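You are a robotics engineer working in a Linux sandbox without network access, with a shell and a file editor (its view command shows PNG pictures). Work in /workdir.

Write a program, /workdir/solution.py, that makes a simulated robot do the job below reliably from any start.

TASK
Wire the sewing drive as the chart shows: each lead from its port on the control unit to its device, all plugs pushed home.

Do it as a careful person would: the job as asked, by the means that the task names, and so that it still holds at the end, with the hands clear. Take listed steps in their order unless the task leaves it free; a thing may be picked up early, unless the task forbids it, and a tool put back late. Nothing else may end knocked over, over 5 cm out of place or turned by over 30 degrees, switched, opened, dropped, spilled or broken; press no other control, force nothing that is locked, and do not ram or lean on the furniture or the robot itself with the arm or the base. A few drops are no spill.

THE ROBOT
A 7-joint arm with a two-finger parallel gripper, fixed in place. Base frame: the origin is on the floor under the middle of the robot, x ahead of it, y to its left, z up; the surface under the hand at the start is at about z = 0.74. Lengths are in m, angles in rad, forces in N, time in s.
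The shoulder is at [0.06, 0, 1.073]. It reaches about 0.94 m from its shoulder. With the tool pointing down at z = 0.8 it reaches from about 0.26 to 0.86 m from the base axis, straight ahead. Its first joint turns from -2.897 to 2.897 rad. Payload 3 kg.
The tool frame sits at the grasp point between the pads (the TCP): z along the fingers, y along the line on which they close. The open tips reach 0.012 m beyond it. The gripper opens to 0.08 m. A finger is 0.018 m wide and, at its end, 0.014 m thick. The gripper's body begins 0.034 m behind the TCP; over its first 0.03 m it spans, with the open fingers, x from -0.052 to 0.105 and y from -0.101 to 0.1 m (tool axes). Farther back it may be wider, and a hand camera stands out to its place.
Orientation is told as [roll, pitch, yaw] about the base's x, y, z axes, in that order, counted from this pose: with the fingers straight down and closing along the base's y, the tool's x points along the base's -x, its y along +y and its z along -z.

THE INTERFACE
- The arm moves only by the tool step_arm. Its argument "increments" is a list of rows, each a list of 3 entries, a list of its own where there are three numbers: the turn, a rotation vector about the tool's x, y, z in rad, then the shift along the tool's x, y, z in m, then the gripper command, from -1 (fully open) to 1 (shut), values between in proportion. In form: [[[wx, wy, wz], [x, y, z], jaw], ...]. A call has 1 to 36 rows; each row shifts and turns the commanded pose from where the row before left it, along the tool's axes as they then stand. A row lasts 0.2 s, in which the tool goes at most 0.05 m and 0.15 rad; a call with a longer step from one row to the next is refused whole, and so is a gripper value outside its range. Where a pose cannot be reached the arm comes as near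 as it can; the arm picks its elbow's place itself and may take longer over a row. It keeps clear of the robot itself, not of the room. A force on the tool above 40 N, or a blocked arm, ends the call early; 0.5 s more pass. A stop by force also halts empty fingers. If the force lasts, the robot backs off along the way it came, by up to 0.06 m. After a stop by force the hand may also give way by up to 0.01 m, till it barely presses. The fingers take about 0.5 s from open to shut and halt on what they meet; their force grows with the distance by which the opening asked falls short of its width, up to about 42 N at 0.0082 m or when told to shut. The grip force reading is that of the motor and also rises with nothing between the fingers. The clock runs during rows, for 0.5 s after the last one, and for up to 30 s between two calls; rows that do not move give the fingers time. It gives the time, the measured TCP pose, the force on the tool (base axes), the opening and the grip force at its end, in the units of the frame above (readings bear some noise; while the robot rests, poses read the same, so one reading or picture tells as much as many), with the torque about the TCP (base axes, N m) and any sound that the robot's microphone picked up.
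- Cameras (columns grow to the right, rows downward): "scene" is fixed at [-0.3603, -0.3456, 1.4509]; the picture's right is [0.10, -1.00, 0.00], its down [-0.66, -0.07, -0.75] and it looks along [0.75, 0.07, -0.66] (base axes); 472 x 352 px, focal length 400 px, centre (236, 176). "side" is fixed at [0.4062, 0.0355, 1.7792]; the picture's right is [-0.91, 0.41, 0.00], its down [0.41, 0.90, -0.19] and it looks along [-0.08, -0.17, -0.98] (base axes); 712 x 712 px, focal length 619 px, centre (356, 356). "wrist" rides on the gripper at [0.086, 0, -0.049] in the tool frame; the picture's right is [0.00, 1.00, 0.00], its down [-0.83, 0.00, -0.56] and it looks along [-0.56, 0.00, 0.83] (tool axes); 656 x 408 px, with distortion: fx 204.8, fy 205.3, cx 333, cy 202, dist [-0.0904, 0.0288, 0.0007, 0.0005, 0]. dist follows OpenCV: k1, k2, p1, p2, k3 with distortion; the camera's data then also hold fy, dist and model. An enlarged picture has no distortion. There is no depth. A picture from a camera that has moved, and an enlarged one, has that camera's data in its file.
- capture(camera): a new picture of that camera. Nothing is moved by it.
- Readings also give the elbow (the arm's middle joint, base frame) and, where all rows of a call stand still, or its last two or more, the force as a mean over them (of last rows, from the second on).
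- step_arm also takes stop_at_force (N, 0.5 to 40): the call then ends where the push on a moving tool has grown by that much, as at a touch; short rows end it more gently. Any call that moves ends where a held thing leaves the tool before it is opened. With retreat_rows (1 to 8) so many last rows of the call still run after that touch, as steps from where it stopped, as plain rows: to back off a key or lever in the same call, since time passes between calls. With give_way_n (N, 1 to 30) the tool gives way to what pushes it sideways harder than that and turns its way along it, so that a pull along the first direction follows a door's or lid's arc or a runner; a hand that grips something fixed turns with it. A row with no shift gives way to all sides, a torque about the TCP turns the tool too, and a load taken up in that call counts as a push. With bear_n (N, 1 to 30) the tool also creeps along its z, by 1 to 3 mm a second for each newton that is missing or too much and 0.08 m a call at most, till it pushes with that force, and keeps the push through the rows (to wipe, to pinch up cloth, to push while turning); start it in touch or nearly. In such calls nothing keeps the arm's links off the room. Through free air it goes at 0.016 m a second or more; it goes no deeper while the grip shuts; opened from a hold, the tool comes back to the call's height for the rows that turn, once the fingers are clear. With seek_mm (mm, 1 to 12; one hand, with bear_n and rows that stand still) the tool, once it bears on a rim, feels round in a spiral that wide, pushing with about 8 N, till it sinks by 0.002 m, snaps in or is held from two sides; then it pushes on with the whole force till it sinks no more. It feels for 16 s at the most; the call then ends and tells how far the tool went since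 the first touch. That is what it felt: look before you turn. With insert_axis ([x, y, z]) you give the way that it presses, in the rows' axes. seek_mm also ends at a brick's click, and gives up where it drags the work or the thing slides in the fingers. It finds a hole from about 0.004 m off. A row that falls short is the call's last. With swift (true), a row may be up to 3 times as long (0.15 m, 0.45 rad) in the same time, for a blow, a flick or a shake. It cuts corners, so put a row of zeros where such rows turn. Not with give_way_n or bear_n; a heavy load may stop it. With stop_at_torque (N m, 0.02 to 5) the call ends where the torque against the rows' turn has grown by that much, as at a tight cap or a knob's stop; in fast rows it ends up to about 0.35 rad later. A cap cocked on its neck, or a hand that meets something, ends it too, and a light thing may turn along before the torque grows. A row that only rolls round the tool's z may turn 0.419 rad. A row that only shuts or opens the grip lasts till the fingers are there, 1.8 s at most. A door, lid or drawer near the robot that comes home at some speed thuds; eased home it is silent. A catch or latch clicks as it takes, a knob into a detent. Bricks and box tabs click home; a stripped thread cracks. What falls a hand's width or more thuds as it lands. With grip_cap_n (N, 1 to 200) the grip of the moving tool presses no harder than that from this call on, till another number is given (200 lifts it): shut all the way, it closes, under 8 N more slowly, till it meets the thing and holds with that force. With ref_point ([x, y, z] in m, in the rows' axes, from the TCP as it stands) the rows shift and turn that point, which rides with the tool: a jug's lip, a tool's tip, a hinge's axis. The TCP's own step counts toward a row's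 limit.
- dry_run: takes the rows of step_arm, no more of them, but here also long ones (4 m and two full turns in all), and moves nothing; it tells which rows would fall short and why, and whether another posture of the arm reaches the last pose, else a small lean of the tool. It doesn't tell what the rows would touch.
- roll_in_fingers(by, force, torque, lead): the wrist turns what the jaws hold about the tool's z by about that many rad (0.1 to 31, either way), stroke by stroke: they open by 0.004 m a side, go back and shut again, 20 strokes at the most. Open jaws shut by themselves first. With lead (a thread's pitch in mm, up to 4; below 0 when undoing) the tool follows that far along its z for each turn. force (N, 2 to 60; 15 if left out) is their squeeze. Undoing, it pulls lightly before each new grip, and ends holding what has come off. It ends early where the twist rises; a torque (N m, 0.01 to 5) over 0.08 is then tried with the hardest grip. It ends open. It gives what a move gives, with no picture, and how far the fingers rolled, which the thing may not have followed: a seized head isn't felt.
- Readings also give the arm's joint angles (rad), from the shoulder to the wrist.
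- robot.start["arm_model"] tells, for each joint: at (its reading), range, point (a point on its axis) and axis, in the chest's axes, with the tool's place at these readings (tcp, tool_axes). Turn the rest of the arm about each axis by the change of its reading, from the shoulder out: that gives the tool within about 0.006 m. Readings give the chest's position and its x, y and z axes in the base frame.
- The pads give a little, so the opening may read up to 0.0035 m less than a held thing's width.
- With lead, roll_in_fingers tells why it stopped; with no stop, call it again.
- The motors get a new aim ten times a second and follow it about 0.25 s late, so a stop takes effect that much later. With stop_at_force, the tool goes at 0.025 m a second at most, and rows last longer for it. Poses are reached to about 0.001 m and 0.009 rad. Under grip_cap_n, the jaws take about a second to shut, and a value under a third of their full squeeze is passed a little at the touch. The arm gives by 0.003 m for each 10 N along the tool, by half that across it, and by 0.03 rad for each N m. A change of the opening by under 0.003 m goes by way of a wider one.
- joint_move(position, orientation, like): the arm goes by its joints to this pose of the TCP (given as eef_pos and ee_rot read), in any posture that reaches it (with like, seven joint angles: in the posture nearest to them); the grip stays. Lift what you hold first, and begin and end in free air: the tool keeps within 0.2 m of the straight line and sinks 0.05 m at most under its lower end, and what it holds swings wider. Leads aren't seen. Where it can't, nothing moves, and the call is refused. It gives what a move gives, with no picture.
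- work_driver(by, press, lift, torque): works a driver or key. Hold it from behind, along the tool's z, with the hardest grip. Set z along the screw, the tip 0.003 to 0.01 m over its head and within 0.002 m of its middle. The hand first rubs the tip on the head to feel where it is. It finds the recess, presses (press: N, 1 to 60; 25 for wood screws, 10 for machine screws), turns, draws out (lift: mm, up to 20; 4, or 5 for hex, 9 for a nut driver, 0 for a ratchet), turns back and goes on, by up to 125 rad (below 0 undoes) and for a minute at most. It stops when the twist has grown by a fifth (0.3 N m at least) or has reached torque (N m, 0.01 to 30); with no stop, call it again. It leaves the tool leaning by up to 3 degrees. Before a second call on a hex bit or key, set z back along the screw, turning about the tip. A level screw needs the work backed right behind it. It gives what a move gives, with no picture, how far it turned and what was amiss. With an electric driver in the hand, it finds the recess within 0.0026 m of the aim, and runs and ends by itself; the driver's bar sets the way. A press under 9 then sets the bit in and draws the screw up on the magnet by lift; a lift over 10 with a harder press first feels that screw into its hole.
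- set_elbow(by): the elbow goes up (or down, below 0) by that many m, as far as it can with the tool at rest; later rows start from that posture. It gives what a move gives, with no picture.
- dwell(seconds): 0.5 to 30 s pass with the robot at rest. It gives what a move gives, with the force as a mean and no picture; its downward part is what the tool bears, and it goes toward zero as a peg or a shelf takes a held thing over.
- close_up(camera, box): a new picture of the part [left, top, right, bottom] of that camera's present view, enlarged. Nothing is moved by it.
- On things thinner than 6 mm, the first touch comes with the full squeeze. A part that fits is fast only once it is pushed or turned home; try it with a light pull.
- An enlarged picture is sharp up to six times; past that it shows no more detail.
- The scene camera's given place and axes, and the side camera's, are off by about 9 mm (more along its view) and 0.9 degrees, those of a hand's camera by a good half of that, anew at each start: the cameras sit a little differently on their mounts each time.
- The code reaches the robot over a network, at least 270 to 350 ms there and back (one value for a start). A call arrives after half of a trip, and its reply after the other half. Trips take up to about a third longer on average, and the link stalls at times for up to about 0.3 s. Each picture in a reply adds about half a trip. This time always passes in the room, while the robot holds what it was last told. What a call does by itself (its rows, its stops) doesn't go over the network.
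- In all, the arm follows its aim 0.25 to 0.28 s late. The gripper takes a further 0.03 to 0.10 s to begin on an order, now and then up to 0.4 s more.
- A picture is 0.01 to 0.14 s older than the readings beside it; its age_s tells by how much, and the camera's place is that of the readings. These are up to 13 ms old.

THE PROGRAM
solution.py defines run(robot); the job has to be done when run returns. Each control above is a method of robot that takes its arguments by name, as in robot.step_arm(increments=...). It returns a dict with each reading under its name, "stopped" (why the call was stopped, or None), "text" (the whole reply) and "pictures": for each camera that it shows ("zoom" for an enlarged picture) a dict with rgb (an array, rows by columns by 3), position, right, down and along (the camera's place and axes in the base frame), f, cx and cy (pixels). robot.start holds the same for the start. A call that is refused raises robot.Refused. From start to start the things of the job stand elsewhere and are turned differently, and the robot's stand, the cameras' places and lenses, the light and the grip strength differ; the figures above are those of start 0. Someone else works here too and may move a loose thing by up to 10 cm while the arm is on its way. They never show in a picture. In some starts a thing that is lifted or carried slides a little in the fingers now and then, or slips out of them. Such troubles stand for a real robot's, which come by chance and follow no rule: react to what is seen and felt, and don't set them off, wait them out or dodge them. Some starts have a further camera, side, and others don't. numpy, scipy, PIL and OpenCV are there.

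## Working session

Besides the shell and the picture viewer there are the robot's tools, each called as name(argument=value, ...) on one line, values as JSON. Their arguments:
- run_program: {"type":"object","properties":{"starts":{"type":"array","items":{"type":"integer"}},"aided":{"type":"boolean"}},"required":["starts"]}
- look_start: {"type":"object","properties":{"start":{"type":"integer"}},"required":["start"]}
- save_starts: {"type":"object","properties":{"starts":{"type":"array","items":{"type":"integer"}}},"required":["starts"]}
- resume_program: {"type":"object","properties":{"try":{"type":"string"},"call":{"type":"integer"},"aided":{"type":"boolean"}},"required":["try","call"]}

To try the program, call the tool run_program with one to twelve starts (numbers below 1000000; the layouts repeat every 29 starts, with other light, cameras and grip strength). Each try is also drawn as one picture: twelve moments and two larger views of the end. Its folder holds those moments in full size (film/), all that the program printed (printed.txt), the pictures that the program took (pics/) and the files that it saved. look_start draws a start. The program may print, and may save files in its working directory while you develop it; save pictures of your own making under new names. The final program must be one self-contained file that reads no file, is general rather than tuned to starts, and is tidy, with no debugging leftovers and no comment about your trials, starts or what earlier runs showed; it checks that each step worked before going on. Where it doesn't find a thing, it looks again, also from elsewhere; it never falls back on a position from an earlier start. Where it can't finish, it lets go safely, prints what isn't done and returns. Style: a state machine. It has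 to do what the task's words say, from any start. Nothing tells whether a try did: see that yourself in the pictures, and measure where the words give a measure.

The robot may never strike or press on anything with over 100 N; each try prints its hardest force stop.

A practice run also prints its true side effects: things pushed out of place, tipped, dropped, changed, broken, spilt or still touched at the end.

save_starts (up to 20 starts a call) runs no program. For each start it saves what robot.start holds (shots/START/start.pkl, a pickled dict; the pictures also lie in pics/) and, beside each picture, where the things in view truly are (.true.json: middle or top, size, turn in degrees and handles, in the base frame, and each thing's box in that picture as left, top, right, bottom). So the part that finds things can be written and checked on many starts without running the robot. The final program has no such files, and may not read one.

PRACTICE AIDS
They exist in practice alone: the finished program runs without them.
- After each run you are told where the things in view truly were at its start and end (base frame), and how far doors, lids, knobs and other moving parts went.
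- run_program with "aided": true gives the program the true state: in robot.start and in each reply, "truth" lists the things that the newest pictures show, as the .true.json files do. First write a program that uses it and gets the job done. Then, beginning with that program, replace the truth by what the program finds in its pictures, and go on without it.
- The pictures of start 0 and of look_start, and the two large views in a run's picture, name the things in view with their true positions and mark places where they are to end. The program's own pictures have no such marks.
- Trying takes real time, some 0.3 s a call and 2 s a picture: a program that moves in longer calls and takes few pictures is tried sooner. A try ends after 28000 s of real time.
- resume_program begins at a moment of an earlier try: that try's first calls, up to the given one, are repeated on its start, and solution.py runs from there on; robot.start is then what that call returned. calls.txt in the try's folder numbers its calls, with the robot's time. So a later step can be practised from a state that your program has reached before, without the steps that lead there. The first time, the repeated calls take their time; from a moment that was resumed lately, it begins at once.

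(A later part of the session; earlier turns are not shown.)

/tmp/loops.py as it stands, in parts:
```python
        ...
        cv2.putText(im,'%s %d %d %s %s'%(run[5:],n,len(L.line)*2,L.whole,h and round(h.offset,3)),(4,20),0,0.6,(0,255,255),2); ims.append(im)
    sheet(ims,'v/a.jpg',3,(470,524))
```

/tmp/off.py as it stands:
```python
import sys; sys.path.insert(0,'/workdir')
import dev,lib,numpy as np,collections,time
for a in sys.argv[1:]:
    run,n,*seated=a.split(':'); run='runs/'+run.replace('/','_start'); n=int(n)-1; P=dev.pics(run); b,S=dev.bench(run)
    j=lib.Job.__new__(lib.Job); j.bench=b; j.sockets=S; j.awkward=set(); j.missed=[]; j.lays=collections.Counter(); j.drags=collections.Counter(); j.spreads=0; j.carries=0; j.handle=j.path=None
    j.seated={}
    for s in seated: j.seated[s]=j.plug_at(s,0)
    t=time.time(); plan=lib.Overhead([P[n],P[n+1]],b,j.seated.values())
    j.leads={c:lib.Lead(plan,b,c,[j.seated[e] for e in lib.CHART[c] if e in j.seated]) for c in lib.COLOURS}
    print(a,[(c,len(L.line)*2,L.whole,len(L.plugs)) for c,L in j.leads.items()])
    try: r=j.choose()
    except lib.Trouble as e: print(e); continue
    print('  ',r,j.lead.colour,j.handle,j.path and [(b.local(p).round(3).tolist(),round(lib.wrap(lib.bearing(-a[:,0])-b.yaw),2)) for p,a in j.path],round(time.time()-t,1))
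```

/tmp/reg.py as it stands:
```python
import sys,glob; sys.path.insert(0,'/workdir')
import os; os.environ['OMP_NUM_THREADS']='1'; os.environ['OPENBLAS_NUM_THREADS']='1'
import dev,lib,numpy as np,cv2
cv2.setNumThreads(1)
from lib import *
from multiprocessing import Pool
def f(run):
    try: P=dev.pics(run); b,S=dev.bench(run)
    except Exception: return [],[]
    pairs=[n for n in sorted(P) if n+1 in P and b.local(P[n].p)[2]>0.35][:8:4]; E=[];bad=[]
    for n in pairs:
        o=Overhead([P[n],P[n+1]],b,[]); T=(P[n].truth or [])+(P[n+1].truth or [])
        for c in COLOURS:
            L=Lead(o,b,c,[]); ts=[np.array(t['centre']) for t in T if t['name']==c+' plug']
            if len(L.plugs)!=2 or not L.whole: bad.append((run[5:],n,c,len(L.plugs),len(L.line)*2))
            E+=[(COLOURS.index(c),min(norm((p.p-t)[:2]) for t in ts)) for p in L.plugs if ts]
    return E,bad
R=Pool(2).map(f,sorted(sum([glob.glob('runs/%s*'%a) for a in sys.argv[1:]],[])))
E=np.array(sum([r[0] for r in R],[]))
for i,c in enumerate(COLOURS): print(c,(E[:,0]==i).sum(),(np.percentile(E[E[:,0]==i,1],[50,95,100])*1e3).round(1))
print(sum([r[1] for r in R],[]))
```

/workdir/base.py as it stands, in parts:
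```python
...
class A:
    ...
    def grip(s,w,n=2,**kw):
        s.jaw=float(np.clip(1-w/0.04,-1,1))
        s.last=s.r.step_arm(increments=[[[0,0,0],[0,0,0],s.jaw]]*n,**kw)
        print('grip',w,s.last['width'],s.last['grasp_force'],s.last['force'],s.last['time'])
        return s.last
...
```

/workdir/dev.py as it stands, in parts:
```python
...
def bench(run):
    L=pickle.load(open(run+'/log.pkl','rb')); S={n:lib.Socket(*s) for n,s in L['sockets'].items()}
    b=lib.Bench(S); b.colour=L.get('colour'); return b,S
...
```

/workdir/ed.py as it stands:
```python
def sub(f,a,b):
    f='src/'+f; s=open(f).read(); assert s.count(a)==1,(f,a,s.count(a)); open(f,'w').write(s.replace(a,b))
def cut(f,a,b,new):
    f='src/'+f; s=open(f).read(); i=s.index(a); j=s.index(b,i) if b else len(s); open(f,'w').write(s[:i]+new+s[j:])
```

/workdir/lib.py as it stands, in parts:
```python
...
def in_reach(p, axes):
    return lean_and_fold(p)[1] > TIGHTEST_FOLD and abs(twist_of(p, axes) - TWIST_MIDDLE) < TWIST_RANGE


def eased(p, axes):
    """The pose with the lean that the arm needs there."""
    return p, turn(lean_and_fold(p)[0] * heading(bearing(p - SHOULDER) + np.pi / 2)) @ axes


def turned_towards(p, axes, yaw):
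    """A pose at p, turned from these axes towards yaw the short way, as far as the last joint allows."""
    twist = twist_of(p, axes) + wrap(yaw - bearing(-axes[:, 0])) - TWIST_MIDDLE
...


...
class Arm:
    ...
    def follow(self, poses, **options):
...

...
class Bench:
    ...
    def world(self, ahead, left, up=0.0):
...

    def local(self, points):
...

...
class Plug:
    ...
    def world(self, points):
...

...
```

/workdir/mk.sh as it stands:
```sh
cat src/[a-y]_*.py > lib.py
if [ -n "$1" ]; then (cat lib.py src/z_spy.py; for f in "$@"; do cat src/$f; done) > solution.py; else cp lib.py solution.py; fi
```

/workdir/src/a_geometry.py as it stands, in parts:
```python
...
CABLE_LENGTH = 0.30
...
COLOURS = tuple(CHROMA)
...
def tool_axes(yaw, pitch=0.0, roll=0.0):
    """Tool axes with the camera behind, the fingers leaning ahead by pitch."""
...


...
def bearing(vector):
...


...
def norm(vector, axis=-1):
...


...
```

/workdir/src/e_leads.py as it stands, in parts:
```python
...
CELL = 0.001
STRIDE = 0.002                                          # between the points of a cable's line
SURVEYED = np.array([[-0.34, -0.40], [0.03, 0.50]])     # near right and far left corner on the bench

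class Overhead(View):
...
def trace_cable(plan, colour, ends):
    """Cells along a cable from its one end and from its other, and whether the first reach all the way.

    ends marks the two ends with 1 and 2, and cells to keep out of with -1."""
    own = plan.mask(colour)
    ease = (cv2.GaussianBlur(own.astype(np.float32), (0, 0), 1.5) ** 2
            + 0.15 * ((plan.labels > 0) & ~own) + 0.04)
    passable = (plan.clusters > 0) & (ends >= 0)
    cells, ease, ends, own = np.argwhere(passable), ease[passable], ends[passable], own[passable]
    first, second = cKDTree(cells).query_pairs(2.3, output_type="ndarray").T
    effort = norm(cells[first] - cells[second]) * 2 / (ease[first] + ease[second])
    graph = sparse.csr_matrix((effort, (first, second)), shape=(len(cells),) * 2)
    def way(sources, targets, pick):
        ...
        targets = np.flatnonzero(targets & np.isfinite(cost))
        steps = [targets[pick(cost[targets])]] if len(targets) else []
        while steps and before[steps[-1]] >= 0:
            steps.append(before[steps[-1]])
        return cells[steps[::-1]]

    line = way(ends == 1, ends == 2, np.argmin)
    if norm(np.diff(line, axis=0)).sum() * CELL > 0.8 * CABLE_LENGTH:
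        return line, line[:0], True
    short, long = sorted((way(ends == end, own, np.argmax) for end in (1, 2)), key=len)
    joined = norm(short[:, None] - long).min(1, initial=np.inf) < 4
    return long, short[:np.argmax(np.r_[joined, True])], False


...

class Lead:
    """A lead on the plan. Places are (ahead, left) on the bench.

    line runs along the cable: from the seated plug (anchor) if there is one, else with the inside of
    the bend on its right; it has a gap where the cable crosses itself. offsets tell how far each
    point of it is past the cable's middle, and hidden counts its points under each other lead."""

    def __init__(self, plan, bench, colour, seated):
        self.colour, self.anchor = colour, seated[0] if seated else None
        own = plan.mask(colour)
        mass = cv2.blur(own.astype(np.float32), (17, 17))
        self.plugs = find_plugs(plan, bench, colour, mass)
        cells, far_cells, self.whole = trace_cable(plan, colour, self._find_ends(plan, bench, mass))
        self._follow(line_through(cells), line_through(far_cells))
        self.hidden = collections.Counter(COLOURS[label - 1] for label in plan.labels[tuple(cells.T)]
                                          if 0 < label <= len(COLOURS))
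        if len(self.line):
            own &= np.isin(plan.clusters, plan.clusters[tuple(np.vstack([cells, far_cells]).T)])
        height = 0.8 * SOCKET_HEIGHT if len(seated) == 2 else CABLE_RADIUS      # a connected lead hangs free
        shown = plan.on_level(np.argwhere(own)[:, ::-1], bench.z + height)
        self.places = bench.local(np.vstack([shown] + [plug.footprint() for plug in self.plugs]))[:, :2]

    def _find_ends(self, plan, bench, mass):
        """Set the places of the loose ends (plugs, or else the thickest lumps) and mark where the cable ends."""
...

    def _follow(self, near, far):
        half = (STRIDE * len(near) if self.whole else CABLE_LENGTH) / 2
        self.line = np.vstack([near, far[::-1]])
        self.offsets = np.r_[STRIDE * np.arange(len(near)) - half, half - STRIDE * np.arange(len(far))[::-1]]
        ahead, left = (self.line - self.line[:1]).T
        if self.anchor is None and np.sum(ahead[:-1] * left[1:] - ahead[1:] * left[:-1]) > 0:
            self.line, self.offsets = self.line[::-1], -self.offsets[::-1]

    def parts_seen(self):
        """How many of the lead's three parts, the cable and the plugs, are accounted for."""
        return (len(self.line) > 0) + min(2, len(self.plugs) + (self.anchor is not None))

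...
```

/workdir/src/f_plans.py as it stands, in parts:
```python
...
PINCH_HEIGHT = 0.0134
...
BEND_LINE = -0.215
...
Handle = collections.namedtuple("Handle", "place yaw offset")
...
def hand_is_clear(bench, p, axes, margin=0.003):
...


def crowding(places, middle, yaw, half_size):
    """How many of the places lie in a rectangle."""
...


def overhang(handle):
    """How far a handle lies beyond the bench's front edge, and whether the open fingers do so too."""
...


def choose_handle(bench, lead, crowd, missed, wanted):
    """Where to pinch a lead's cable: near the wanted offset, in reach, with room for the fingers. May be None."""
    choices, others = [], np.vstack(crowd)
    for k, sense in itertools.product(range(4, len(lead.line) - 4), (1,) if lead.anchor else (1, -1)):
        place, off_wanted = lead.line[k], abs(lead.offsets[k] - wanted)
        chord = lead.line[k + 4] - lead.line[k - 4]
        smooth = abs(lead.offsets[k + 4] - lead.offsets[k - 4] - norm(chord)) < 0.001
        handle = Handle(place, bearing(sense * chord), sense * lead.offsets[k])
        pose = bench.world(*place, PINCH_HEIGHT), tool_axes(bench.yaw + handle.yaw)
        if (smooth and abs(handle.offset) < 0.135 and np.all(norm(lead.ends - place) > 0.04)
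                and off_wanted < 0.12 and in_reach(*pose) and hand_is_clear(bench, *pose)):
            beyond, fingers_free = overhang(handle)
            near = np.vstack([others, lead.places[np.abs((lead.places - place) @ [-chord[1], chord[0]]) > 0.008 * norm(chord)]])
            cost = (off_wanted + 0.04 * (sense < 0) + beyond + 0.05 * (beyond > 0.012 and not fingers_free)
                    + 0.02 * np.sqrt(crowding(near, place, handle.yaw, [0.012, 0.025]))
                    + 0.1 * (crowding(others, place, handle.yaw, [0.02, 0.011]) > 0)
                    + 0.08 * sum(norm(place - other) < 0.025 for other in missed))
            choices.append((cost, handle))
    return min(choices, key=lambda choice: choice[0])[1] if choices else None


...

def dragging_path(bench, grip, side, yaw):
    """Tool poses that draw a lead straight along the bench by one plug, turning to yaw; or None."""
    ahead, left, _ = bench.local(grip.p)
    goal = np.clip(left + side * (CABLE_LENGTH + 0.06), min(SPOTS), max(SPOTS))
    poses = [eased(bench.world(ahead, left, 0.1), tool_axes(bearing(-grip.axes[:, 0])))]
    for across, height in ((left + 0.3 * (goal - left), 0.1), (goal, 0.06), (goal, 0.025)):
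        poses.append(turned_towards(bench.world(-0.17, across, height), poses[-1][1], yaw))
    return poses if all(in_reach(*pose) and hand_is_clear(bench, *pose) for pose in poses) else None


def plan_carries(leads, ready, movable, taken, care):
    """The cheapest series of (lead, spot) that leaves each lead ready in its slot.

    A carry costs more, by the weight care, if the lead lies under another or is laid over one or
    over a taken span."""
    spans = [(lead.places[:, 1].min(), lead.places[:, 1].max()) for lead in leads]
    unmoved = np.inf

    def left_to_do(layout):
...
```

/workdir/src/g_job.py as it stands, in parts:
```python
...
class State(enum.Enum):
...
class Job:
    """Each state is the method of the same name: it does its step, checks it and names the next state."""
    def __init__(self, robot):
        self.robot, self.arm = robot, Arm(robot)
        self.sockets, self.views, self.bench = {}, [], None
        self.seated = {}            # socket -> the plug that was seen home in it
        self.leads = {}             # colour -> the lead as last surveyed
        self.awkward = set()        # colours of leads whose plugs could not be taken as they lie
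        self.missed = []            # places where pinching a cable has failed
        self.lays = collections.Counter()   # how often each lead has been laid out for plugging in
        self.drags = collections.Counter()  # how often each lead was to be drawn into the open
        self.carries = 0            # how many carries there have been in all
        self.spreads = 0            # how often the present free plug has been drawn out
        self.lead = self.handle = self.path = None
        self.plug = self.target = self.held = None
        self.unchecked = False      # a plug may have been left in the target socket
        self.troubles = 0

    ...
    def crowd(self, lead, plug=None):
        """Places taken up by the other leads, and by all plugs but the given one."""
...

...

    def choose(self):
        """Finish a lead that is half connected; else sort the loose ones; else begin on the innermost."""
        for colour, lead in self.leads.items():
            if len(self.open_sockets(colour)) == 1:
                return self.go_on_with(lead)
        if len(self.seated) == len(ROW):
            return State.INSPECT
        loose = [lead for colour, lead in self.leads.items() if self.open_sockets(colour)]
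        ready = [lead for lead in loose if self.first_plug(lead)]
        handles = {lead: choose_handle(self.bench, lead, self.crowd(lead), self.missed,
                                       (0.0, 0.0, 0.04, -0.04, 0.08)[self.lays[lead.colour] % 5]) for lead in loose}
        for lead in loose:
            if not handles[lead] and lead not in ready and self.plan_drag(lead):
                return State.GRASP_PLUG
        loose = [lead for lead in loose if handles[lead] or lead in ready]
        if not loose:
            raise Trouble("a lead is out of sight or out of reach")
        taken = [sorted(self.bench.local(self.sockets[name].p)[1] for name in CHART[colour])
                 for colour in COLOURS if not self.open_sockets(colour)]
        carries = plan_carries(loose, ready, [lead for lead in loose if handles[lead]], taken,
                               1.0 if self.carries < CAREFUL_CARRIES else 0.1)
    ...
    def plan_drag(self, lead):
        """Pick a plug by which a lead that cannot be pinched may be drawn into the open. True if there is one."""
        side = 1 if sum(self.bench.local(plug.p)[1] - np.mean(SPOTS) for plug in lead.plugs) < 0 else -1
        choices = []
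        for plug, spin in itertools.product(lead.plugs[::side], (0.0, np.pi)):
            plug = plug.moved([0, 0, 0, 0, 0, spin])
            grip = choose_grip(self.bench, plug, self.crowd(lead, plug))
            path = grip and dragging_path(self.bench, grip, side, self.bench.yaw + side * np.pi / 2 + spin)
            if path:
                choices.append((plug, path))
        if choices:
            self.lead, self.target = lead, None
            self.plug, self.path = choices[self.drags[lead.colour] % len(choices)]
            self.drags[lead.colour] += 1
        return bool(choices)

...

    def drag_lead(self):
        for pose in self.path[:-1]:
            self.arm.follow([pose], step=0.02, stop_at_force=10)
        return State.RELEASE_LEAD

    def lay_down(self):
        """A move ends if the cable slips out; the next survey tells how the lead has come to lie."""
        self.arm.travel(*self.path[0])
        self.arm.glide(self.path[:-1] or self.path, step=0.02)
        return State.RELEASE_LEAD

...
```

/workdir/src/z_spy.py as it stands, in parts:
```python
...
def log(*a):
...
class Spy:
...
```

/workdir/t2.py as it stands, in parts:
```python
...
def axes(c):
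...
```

View /workdir/v/a.jpg

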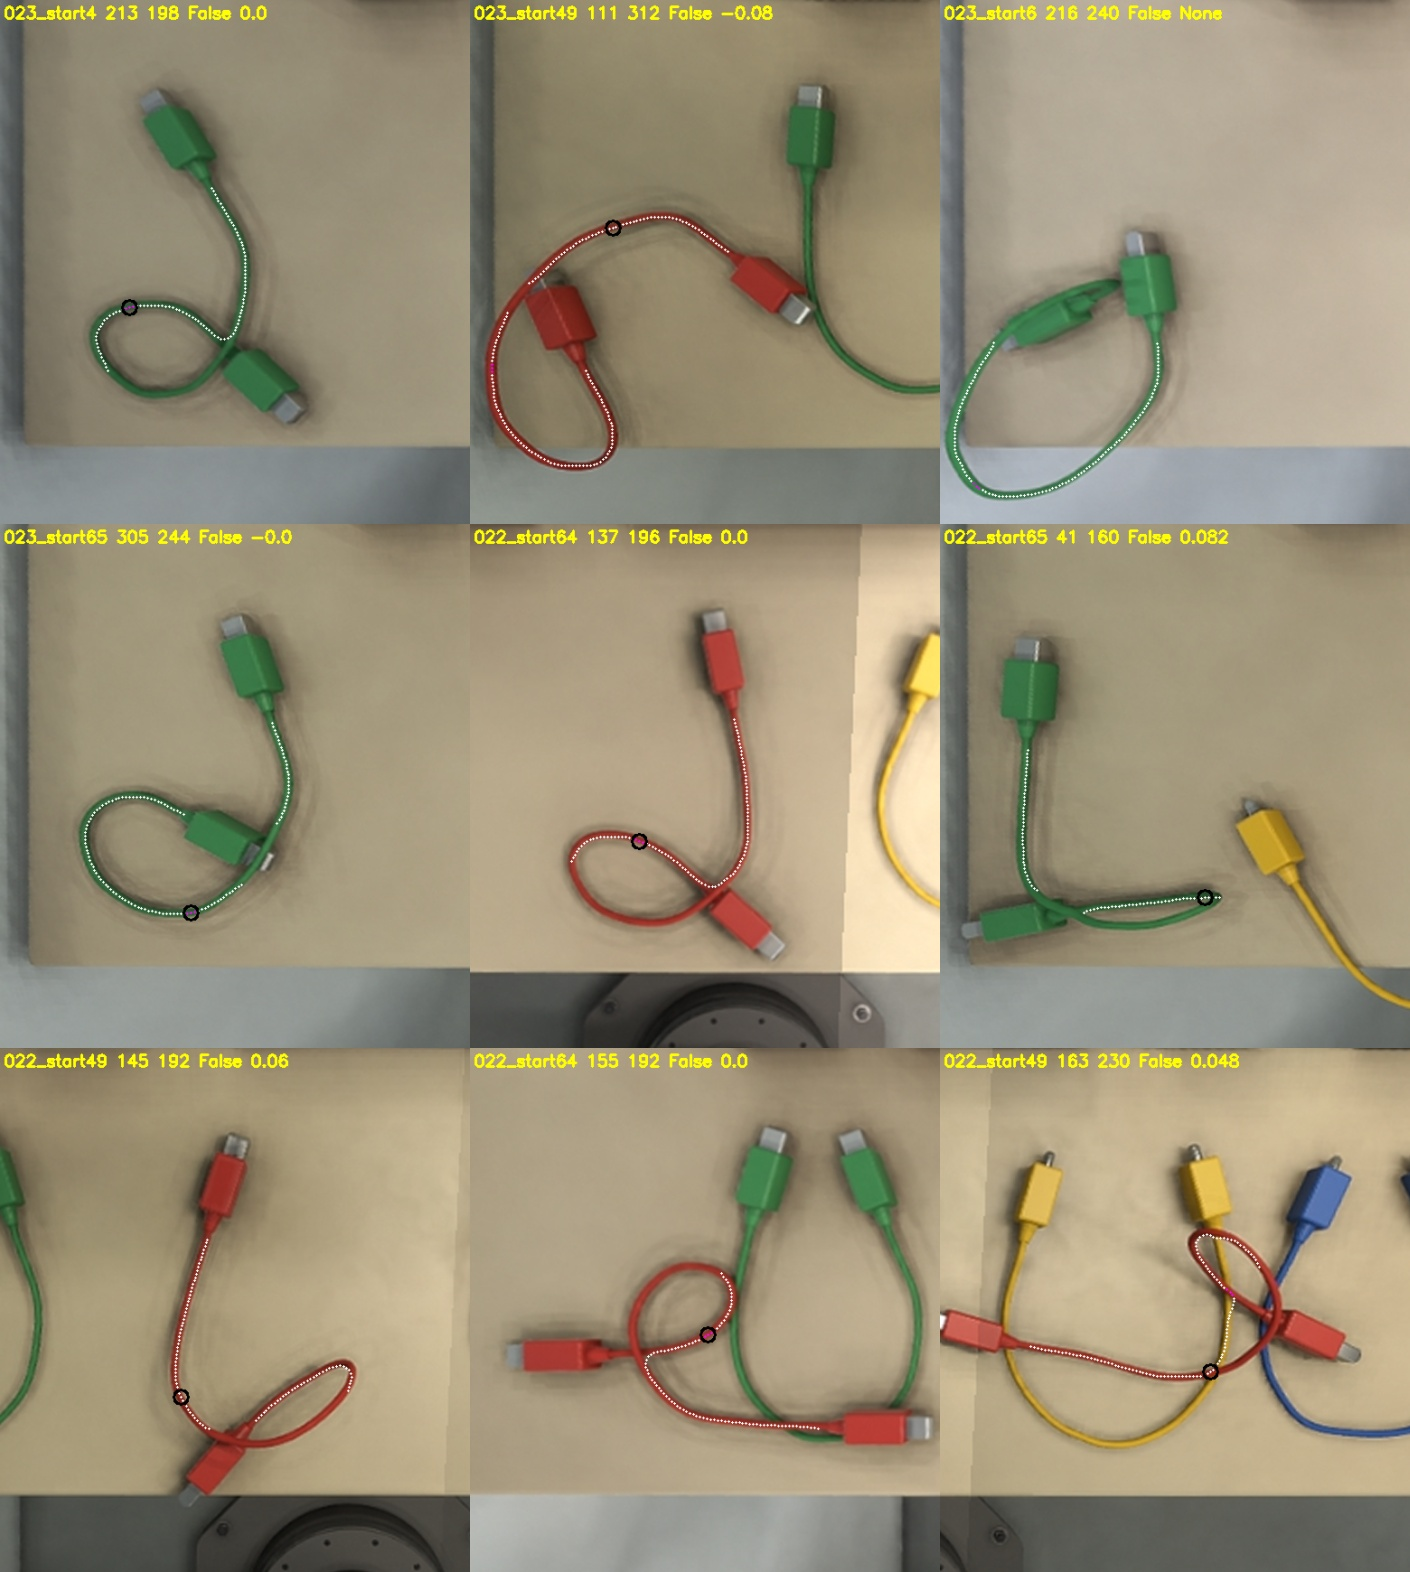

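View /workdir/v/b.jpg

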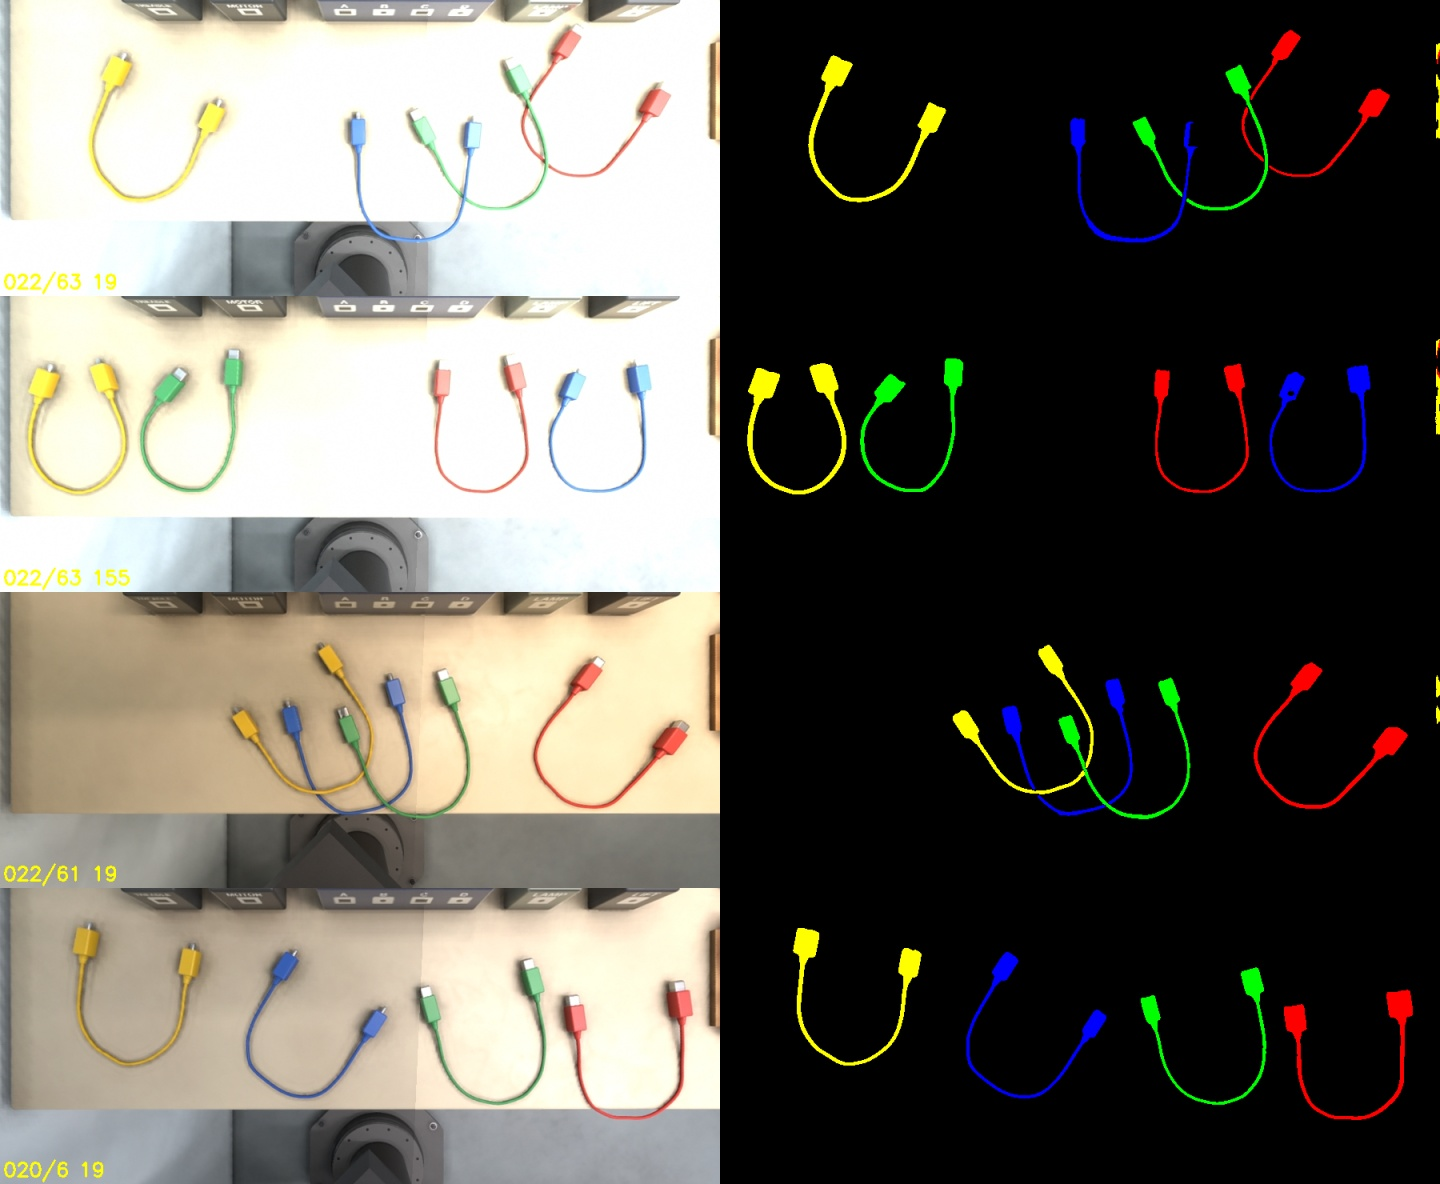

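```bash
cd /workdir; cat > /tmp/e11.py <<'E'
from ed import *
sub('e_leads.py','''STRIDE = 0.002                                          # between the points of a cable's line
''','')
sub('e_leads.py','''    """Cells along a cable from its one end and from its other, and whether the first reach all the way.

    ends marks the two ends with 1 and 2, and cells to keep out of with -1."""''','''    """Cells along a cable, from one end on, and whether they reach the other end.

    ends marks the two ends with 1 and 2, and cells to keep out of with -1. A cable that crosses
    itself is followed from the end that sticks out farthest, since that one lies flat."""''')
cut('e_leads.py','        return line, line[:0], True','class Lead:','''        return line, True
    outermost = max(ends[ends > 0], default=1, key=lambda end: norm(cells[ends == end][0] - cells[own].mean(0)))
    return way(ends == outermost, own, np.argmax), False


''')
sub('e_leads.py','''    the bend on its right; it has a gap where the cable crosses itself. offsets tell how far each
    point of it is past the cable's middle, and hidden counts its points under each other lead."""''','''    the bend on its right. offsets tell how far each point of it is past the cable's middle, and
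    hidden counts its points under each other lead."""''')
cut('e_leads.py','        cells, far_cells, self.whole','        height = 0.8','''        self.line, self.offsets, self.hidden = np.zeros((0, 2)), np.zeros(0), collections.Counter()
        cells, self.whole = trace_cable(plan, colour, self._find_ends(plan, bench, mass))
        if len(cells) >= 20:
            self._follow(plan, cells)
            own &= np.isin(plan.clusters, plan.clusters[tuple(cells.T)])
''')
cut('e_leads.py','    def _follow(self','    def parts_seen','''    def _follow(self, plan, cells):
        self.hidden.update(COLOURS[label - 1] for label in plan.labels[tuple(cells.T)] if 0 < label <= len(COLOURS))
        line = ndimage.gaussian_filter1d(cells * CELL + SURVEYED[0], 2, axis=0, mode="nearest")
        lengths = np.r_[0, np.cumsum(norm(np.diff(line, axis=0)))]
        marks = np.arange(0, lengths[-1], 0.002)
        self.line = np.column_stack([np.interp(marks, lengths, values) for values in line.T])
        self.offsets = marks - (lengths[-1] if self.whole else CABLE_LENGTH) / 2
        ahead, left = (self.line - self.line.mean(0)).T
        if self.whole and np.sum(ahead[:-1] * left[1:] - ahead[1:] * left[:-1]) > 0:
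            self.line, self.offsets = self.line[::-1], -self.offsets[::-1]

''')
sub('e_leads.py','''    line runs along the cable: from the seated plug (anchor) if there is one, else with the inside of
    the bend on its right. offsets tell how far each point of it is past the cable's middle, and
    hidden counts its points under each other lead."""''','''    line runs along the cable: if it is whole, with the inside of the bend on its right; if a plug is
    seated (the anchor), from there on. offsets tell how far each point of it is past the cable's
    middle, and hidden counts its points under each other lead."""''')
cut('f_plans.py','        place, off_wanted = lead.line[k]','            choices.append((cost, handle))','''        place, off_wanted = lead.line[k], abs(lead.offsets[k] - wanted)
        handle = Handle(place, bearing(sense * (lead.line[k + 4] - lead.line[k - 4])), sense * lead.offsets[k])
        pose = bench.world(*place, PINCH_HEIGHT), tool_axes(bench.yaw + handle.yaw)
        if (off_wanted < 0.12 and np.all(norm(lead.ends - place) > 0.04)
                and in_reach(*pose) and hand_is_clear(bench, *pose)):
            beyond, fingers_free = overhang(handle)
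            cost = (off_wanted + 0.04 * (sense < 0 and lead.whole) + beyond
                    + 0.05 * (beyond > 0.012 and not fingers_free)
                    + 0.02 * np.sqrt(crowding(others, place, handle.yaw, [0.012, 0.025]))
                    + 0.1 * (crowding(others, place, handle.yaw, [0.02, 0.011]) > 0)
                    + 0.08 * sum(norm(place - other) < 0.025 for other in missed))
''')
sub('g_job.py','''        handles = {lead: choose_handle(self.bench, lead, self.crowd(lead), self.missed,
                                       (0.0, 0.0, 0.04, -0.04, 0.08)[self.lays[lead.colour] % 5]) for lead in loose}
''','''        handles = {lead: self.handle_on(lead) for lead in loose}
''')
sub('g_job.py','''    def choose(self):
''','''    def handle_on(self, lead):
        """Pinch a loose lead in the middle; elsewhere if that has not helped, and a looped one on its flat leg."""
        wanted = (0.0, 0.0, 0.04, -0.04, 0.08)[self.lays[lead.colour] % 5] if lead.whole else -0.08
        return choose_handle(self.bench, lead, self.crowd(lead), self.missed, wanted)

    def choose(self):
''')
E
PYTHONPATH=. python3 /tmp/e11.py; sh mk.sh; sed -i 's/\[\],0.0)/[],0.0 if L.whole else -0.08)/; s/(470,524)/(300,335)/; s/,3,(300/,5,(300/' /tmp/loops.py; python3 /tmp/loops.py; sh lg.sh 022_start64 136 160 170 | grep -v 'lead \(yel\|blue\|green\)' | head -70
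```

```text
   #136 joint_move t=325.4 p=[0.3274, 0.3985, 1.085] q=[1.14, 0.0, -0.18, 1.98, 0.06, 1.5, 0.16] F=[-0.3, -0.1, 0.7] w=0.0799 
   #137 close_up wrist
   #138 close_up wrist
    lead red [(-217, 31, -132), (-78, 40, 11)] bend [-188.0, 125.0] len 88 {}
STATE CHOOSE 138
    take red None [-217.   31.    8.]
STATE GRASP_PLUG 138
   #139 joint_move t=336.8 p=[0.2411, 0.2894, 0.9072] q=[1.33, -0.26, -0.34, 2.8, -0.15, 0.73, -3.18] F=[0.4, 0.4, 0.0] w=0.0799 
   #140 t=338.6 p=[0.2403, 0.2892, 0.8011] q=[1.35, 0.13, -0.31, 2.81, 0.09, 0.35, -3.34] F=[-0.2, 0.7, 0.4] w=0.045 
   #141 close_up wrist
    fit red met 0.81 at [-217.6   30.     7.6] d [ 1.1  0.8 -0.3] rot [-0.003  0.017 -2.308]
      truth [-217.4   29.9    8.2] 90
   #142 t=341.2 p=[0.2417, 0.2894, 0.7728] q=[1.29, 0.24, -0.22, 2.8, 0.2, 0.21, -3.43] F=[-0.2, 0.1, -0.6] w=0.0379 
   #143 t=343.6 p=[0.2423, 0.2883, 0.7615] q=[1.17, 0.28, -0.12, 2.8, 0.12, 0.17, -3.38] F=[0.1, -0.5, 0.9] w=0.0379 
   #144 t=344.9 p=[0.2421, 0.2884, 0.7581] q=[1.1, 0.3, -0.06, 2.79, 0.06, 0.15, -3.34] F=[-0.7, 0.3, 0.5] w=0.0379 
   #145 t=346.8 p=[0.242, 0.2883, 0.7576] q=[1.09, 0.3, -0.06, 2.79, 0.06, 0.15, -3.34] F=[-0.3, -0.6, -0.4] w=0.0162 ['mean force: [-0.04, 0.04, -0.13]']
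STATE DRAG_LEAD 145
   #146 t=351.2 p=[0.2405, 0.2897, 0.8405] q=[1.1, -0.04, -0.09, 2.87, -0.03, 0.37, -3.27] F=[0.3, -0.3, -0.1] w=0.0162 
   #147 t=357.2 p=[0.1953, 0.3961, 0.8395] q=[1.25, 0.12, -0.0, 2.67, 0.03, 0.36, -1.14] F=[-0.5, -0.3, 0.2] w=0.0162 
   #148 t=368.4 p=[0.0193, 0.5767, 0.7985] q=[1.64, 0.54, -0.0, 2.1, -0.01, 0.51, -0.71] F=[0.8, 0.1, -0.1] w=0.0162 
STATE RELEASE_LEAD 148
   #149 t=371.1 p=[0.0171, 0.5752, 0.7655] q=[1.64, 0.61, 0.01, 2.09, -0.01, 0.43, -0.7] F=[0.4, -0.2, -1.1] w=0.0162 
   #150 t=372.7 p=[0.0171, 0.5752, 0.7656] q=[1.64, 0.61, 0.01, 2.09, -0.01, 0.43, -0.7] F=[0.2, -0.1, -0.2] w=0.0238 ['mean force: [-0.05, -0.33, -0.15]']
   #151 t=374.4 p=[0.0175, 0.5753, 0.7951] q=[1.63, 0.54, 0.02, 2.1, -0.01, 0.5, -0.71] F=[0.2, -0.3, 0.5] w=0.0238 
   #152 t=376.6 p=[0.0169, 0.5754, 0.9057] q=[1.61, 0.31, 0.04, 2.11, -0.02, 0.72, -0.69] F=[-0.1, 0.4, 0.7] w=0.0799 
   #153 close_up wrist
STATE SURVEY 153
   #154 joint_move t=380.3 p=[0.3268, 0.3987, 1.0843] q=[1.02, -0.0, -0.07, 1.99, 0.06, 1.5, 0.16] F=[-0.4, 0.5, -0.7] w=0.0799 
   #155 close_up wrist
   #156 close_up wrist
    lead red [(-170, 397, 92), (-210, 228, -88)] bend [-124.0, 315.0] len 86 {}
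STATE CHOOSE 156
    take red None [-210.  228.    8.]
STATE GRASP_PLUG 156
   #157 joint_move t=392.9 p=[0.11, 0.4262, 0.9062] q=[1.24, -0.06, 0.2, 2.64, 0.21, 0.55, -1.57] F=[-0.1, 0.3, -0.4] w=0.0799 
   #158 t=394.9 p=[0.1094, 0.4262, 0.8025] q=[1.24, 0.26, 0.21, 2.62, 0.18, 0.25, -1.58] F=[-0.6, -0.5, 0.0] w=0.0388 
   #159 close_up wrist
    fit red met 0.47 at [-210.6  225.     8.8] d [-3.1  0.2  0.9] rot [ 0.006 -0.027  1.538]
      truth [-208.3  221.5   12.2] 88
TROUBLE GRASP_PLUG the red plug is no longer where it was
STATE RECOVER 159
   #160 t=397.1 p=[0.1093, 0.426, 0.8025] q=[1.24, 0.26, 0.21, 2.62, 0.18, 0.25, -1.58] F=[0.1, -0.8, 0.1] w=0.0388 ['mean force: [-0.19, -0.18, -0.01]']
```

View /workdir/v/a.jpg

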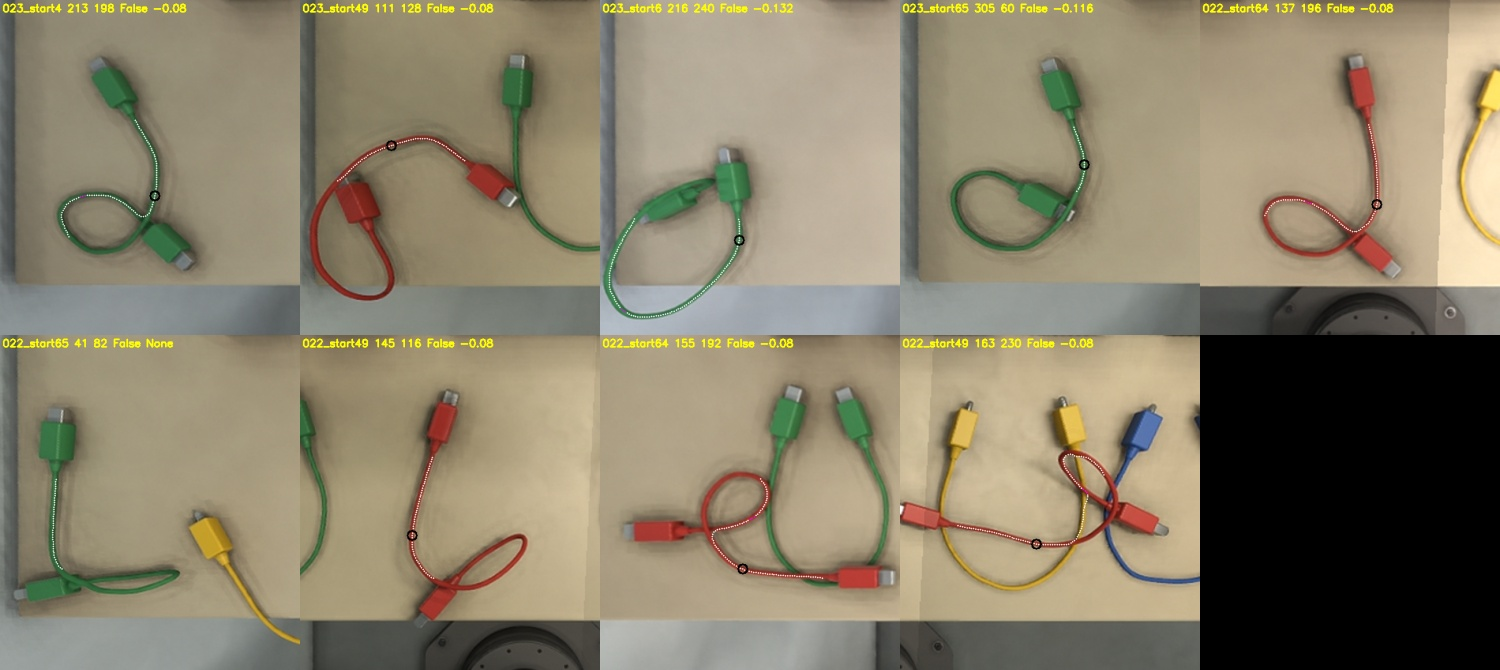

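```bash
cd /workdir; cat > /tmp/e12.py <<'E'
from ed import *
cut('f_plans.py','def dragging_path','def plan_carries','''def stretching_path(bench, grip, side, yaw):
    """Tool poses that lift a lead by one plug, turning it to yaw, and lay it straight along the bench; or None."""
    ahead, left, _ = bench.local(grip.p)
    goal = np.clip(left + side * CABLE_LENGTH, -0.2, 0.33)
    poses = [eased(bench.world(ahead, left, 0.1), tool_axes(bearing(-grip.axes[:, 0])))]
    for short, height in ((0.31, 0.39), (0.3, 0.33), (0.19, 0.28), (0.09, 0.19), (0.02, 0.07), (0.0, 0.025)):
        poses.append(turned_towards(bench.world(-0.14, goal - side * short, height), poses[-1][1], yaw))
    return poses if all(in_reach(*pose) and hand_is_clear(bench, *pose) for pose in poses) else None


''')
s=open('src/g_job.py').read()
s=s.replace('dragging_path','stretching_path').replace('DRAG_LEAD','STRETCH_LEAD').replace('drag_lead','stretch_lead').replace('plan_drag','plan_stretch').replace('self.drags','self.stretches')
open('src/g_job.py','w').write(s)
cut('g_job.py','        self.lays = collections','        self.lead = self.handle','''        self.lays = collections.Counter()       # how often each lead has been laid out for plugging in
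        self.stretches = collections.Counter()  # how often each lead was to be lifted by a plug
        self.carries = 0            # how many carries there have been in all
        self.spreads = 0            # how often the present free plug has been drawn out
''')
sub('g_job.py','may be drawn into the open.','may be lifted into the open.')
cut('g_job.py','    def stretch_lead','    def lay_down','''    def stretch_lead(self):
        self.arm.follow(self.path[:1], step=0.02, stop_at_force=10)
        self.path = self.path[1:]
        return self.lay_down()

''')
E
PYTHONPATH=. python3 /tmp/e12.py; sed -i 's/j.drags=/j.stretches=/' /tmp/off.py
cat > src/z_x3.py <<'E'
import random
RNG=random.Random()
_lay=laying_path
def bad_path(bench, spot, offset):
    rest = np.array([BEND_LINE, spot])
    poses=[eased(bench.world(rest[0]+a, rest[1], h), tool_axes(bench.yaw + np.pi / 2)) for a,h in ((0.11,0.26),(0.11,0.16),(0.06,0.125),(0.02,0.07),(0.01,0.05),(0,0.025))]
    return [pose for pose in poses if in_reach(*pose)]
class X(Dev):
    bads=0; forced=False
    def choose(s):
        r=Job.choose(s)
        if r is State.PINCH_CABLE and s.lead.anchor is None:
            if s.lead.colour in ('red','green') and s.bads<2 and abs(s.handle.offset)<0.02:
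                s.bads+=1; log('BADLAY',s.lead.colour,s.robot.n)
                s.path=bad_path(s.bench,s.bench.local(s.path[-1][0])[1],0.0)
            elif s.lead.colour in ('yellow','blue') and not s.forced and s.plan_stretch(s.lead):
                s.forced=True; log('FORCED',s.lead.colour,s.robot.n); return State.GRASP_PLUG
        return r
def run(robot):
    global JOB
    JOB=X(Spy(robot))
    try: JOB.run()
    except Exception: log(traceback.format_exc()); raise
    log('END',len(JOB.seated),'troubles',JOB.troubles,'calls',JOB.robot.n); print('END',len(JOB.seated),JOB.troubles,JOB.robot.n)
E
sh mk.sh z_dev5.py z_x3.py; python3 /tmp/off.py 022/65:42 023/6:217 022/64:138; sed -i 's/    pairs=\[n for n in sorted(P) if n+1 in P and b.local(P\[n\].p)\[2\]>0.35\]\[:8:4\]; E=\[\];bad=\[\]/&\n    b.learn_colour([P[pairs[0]],P[pairs[0]+1]])/' /tmp/reg.py; python3 /tmp/reg.py 020 021 022
```

```text
022/65:42 [('green', 82, False, 2), ('yellow', 286, True, 2), ('red', 280, True, 2), ('blue', 284, True, 2)]
   State.PINCH_CABLE yellow Handle(place=array([-0.26121036,  0.18232532]), yaw=2.141015630167426, offset=np.float64(-0.00543842922372767)) [([-0.035, -0.097, 0.265], 1.62), ([-0.039, -0.098, 0.205], 1.62), ([-0.094, -0.101, 0.177], 1.62), ([-0.144, -0.105, 0.143], 1.62), ([-0.187, -0.108, 0.086], 1.62), ([-0.205, -0.11, 0.051], 1.61), ([-0.215, -0.11, 0.025], 1.61)] 9.8
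023/6:217 [('green', 240, False, 2), ('yellow', 284, True, 2), ('red', 286, True, 2), ('blue', 286, True, 2)]
   State.PINCH_CABLE green Handle(place=array([-0.20814138,  0.37920638]), yaw=2.9981032000786976, offset=np.float64(-0.132)) [([-0.05, 0.4, 0.392], 2.47), ([-0.053, 0.4, 0.332], 2.47), ([-0.08, 0.369, 0.284], 2.47), ([-0.097, 0.303, 0.213], 2.47), ([-0.107, 0.239, 0.111], 2.47), ([-0.113, 0.217, 0.063], 2.47), ([-0.114, 0.2, 0.025], 2.47)] 8.9
022/64:138 [('green', 284, True, 2), ('yellow', 286, True, 2), ('red', 196, False, 2), ('blue', 286, True, 2)]
   State.PINCH_CABLE red Handle(place=array([-0.1774997 ,  0.02768873]), yaw=2.944208157486681, offset=np.float64(-0.07999999999999999)) [([-0.054, 0.205, 0.34], 2.31), ([-0.058, 0.201, 0.28], 2.31), ([-0.095, 0.155, 0.24], 2.31), ([-0.126, 0.104, 0.184], 2.31), ([-0.151, 0.055, 0.101], 2.31), ([-0.161, 0.038, 0.058], 2.31), ([-0.166, 0.025, 0.025], 2.31)] 8.1
green 136 [1.6 2.9 3.9]
yellow 134 [1.4 2.8 3.4]
red 134 [1.6 3.3 7.6]
blue 135 [1.5 2.8 3.2]
[('020_start0', 56, 'red', 2, 80), ('020_start15', 90, 'red', 2, 144), ('020_start21', 62, 'red', 0, 0), ('020_start28', 62, 'yellow', 0, 0), ('021_start43', 19, 'blue', 2, 44), ('022_start43', 19, 'blue', 2, 44), ('022_start63', 19, 'blue', 1, 346), ('022_start63', 96, 'green', 2, 140), ('022_start65', 104, 'green', 2, 82)]
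```

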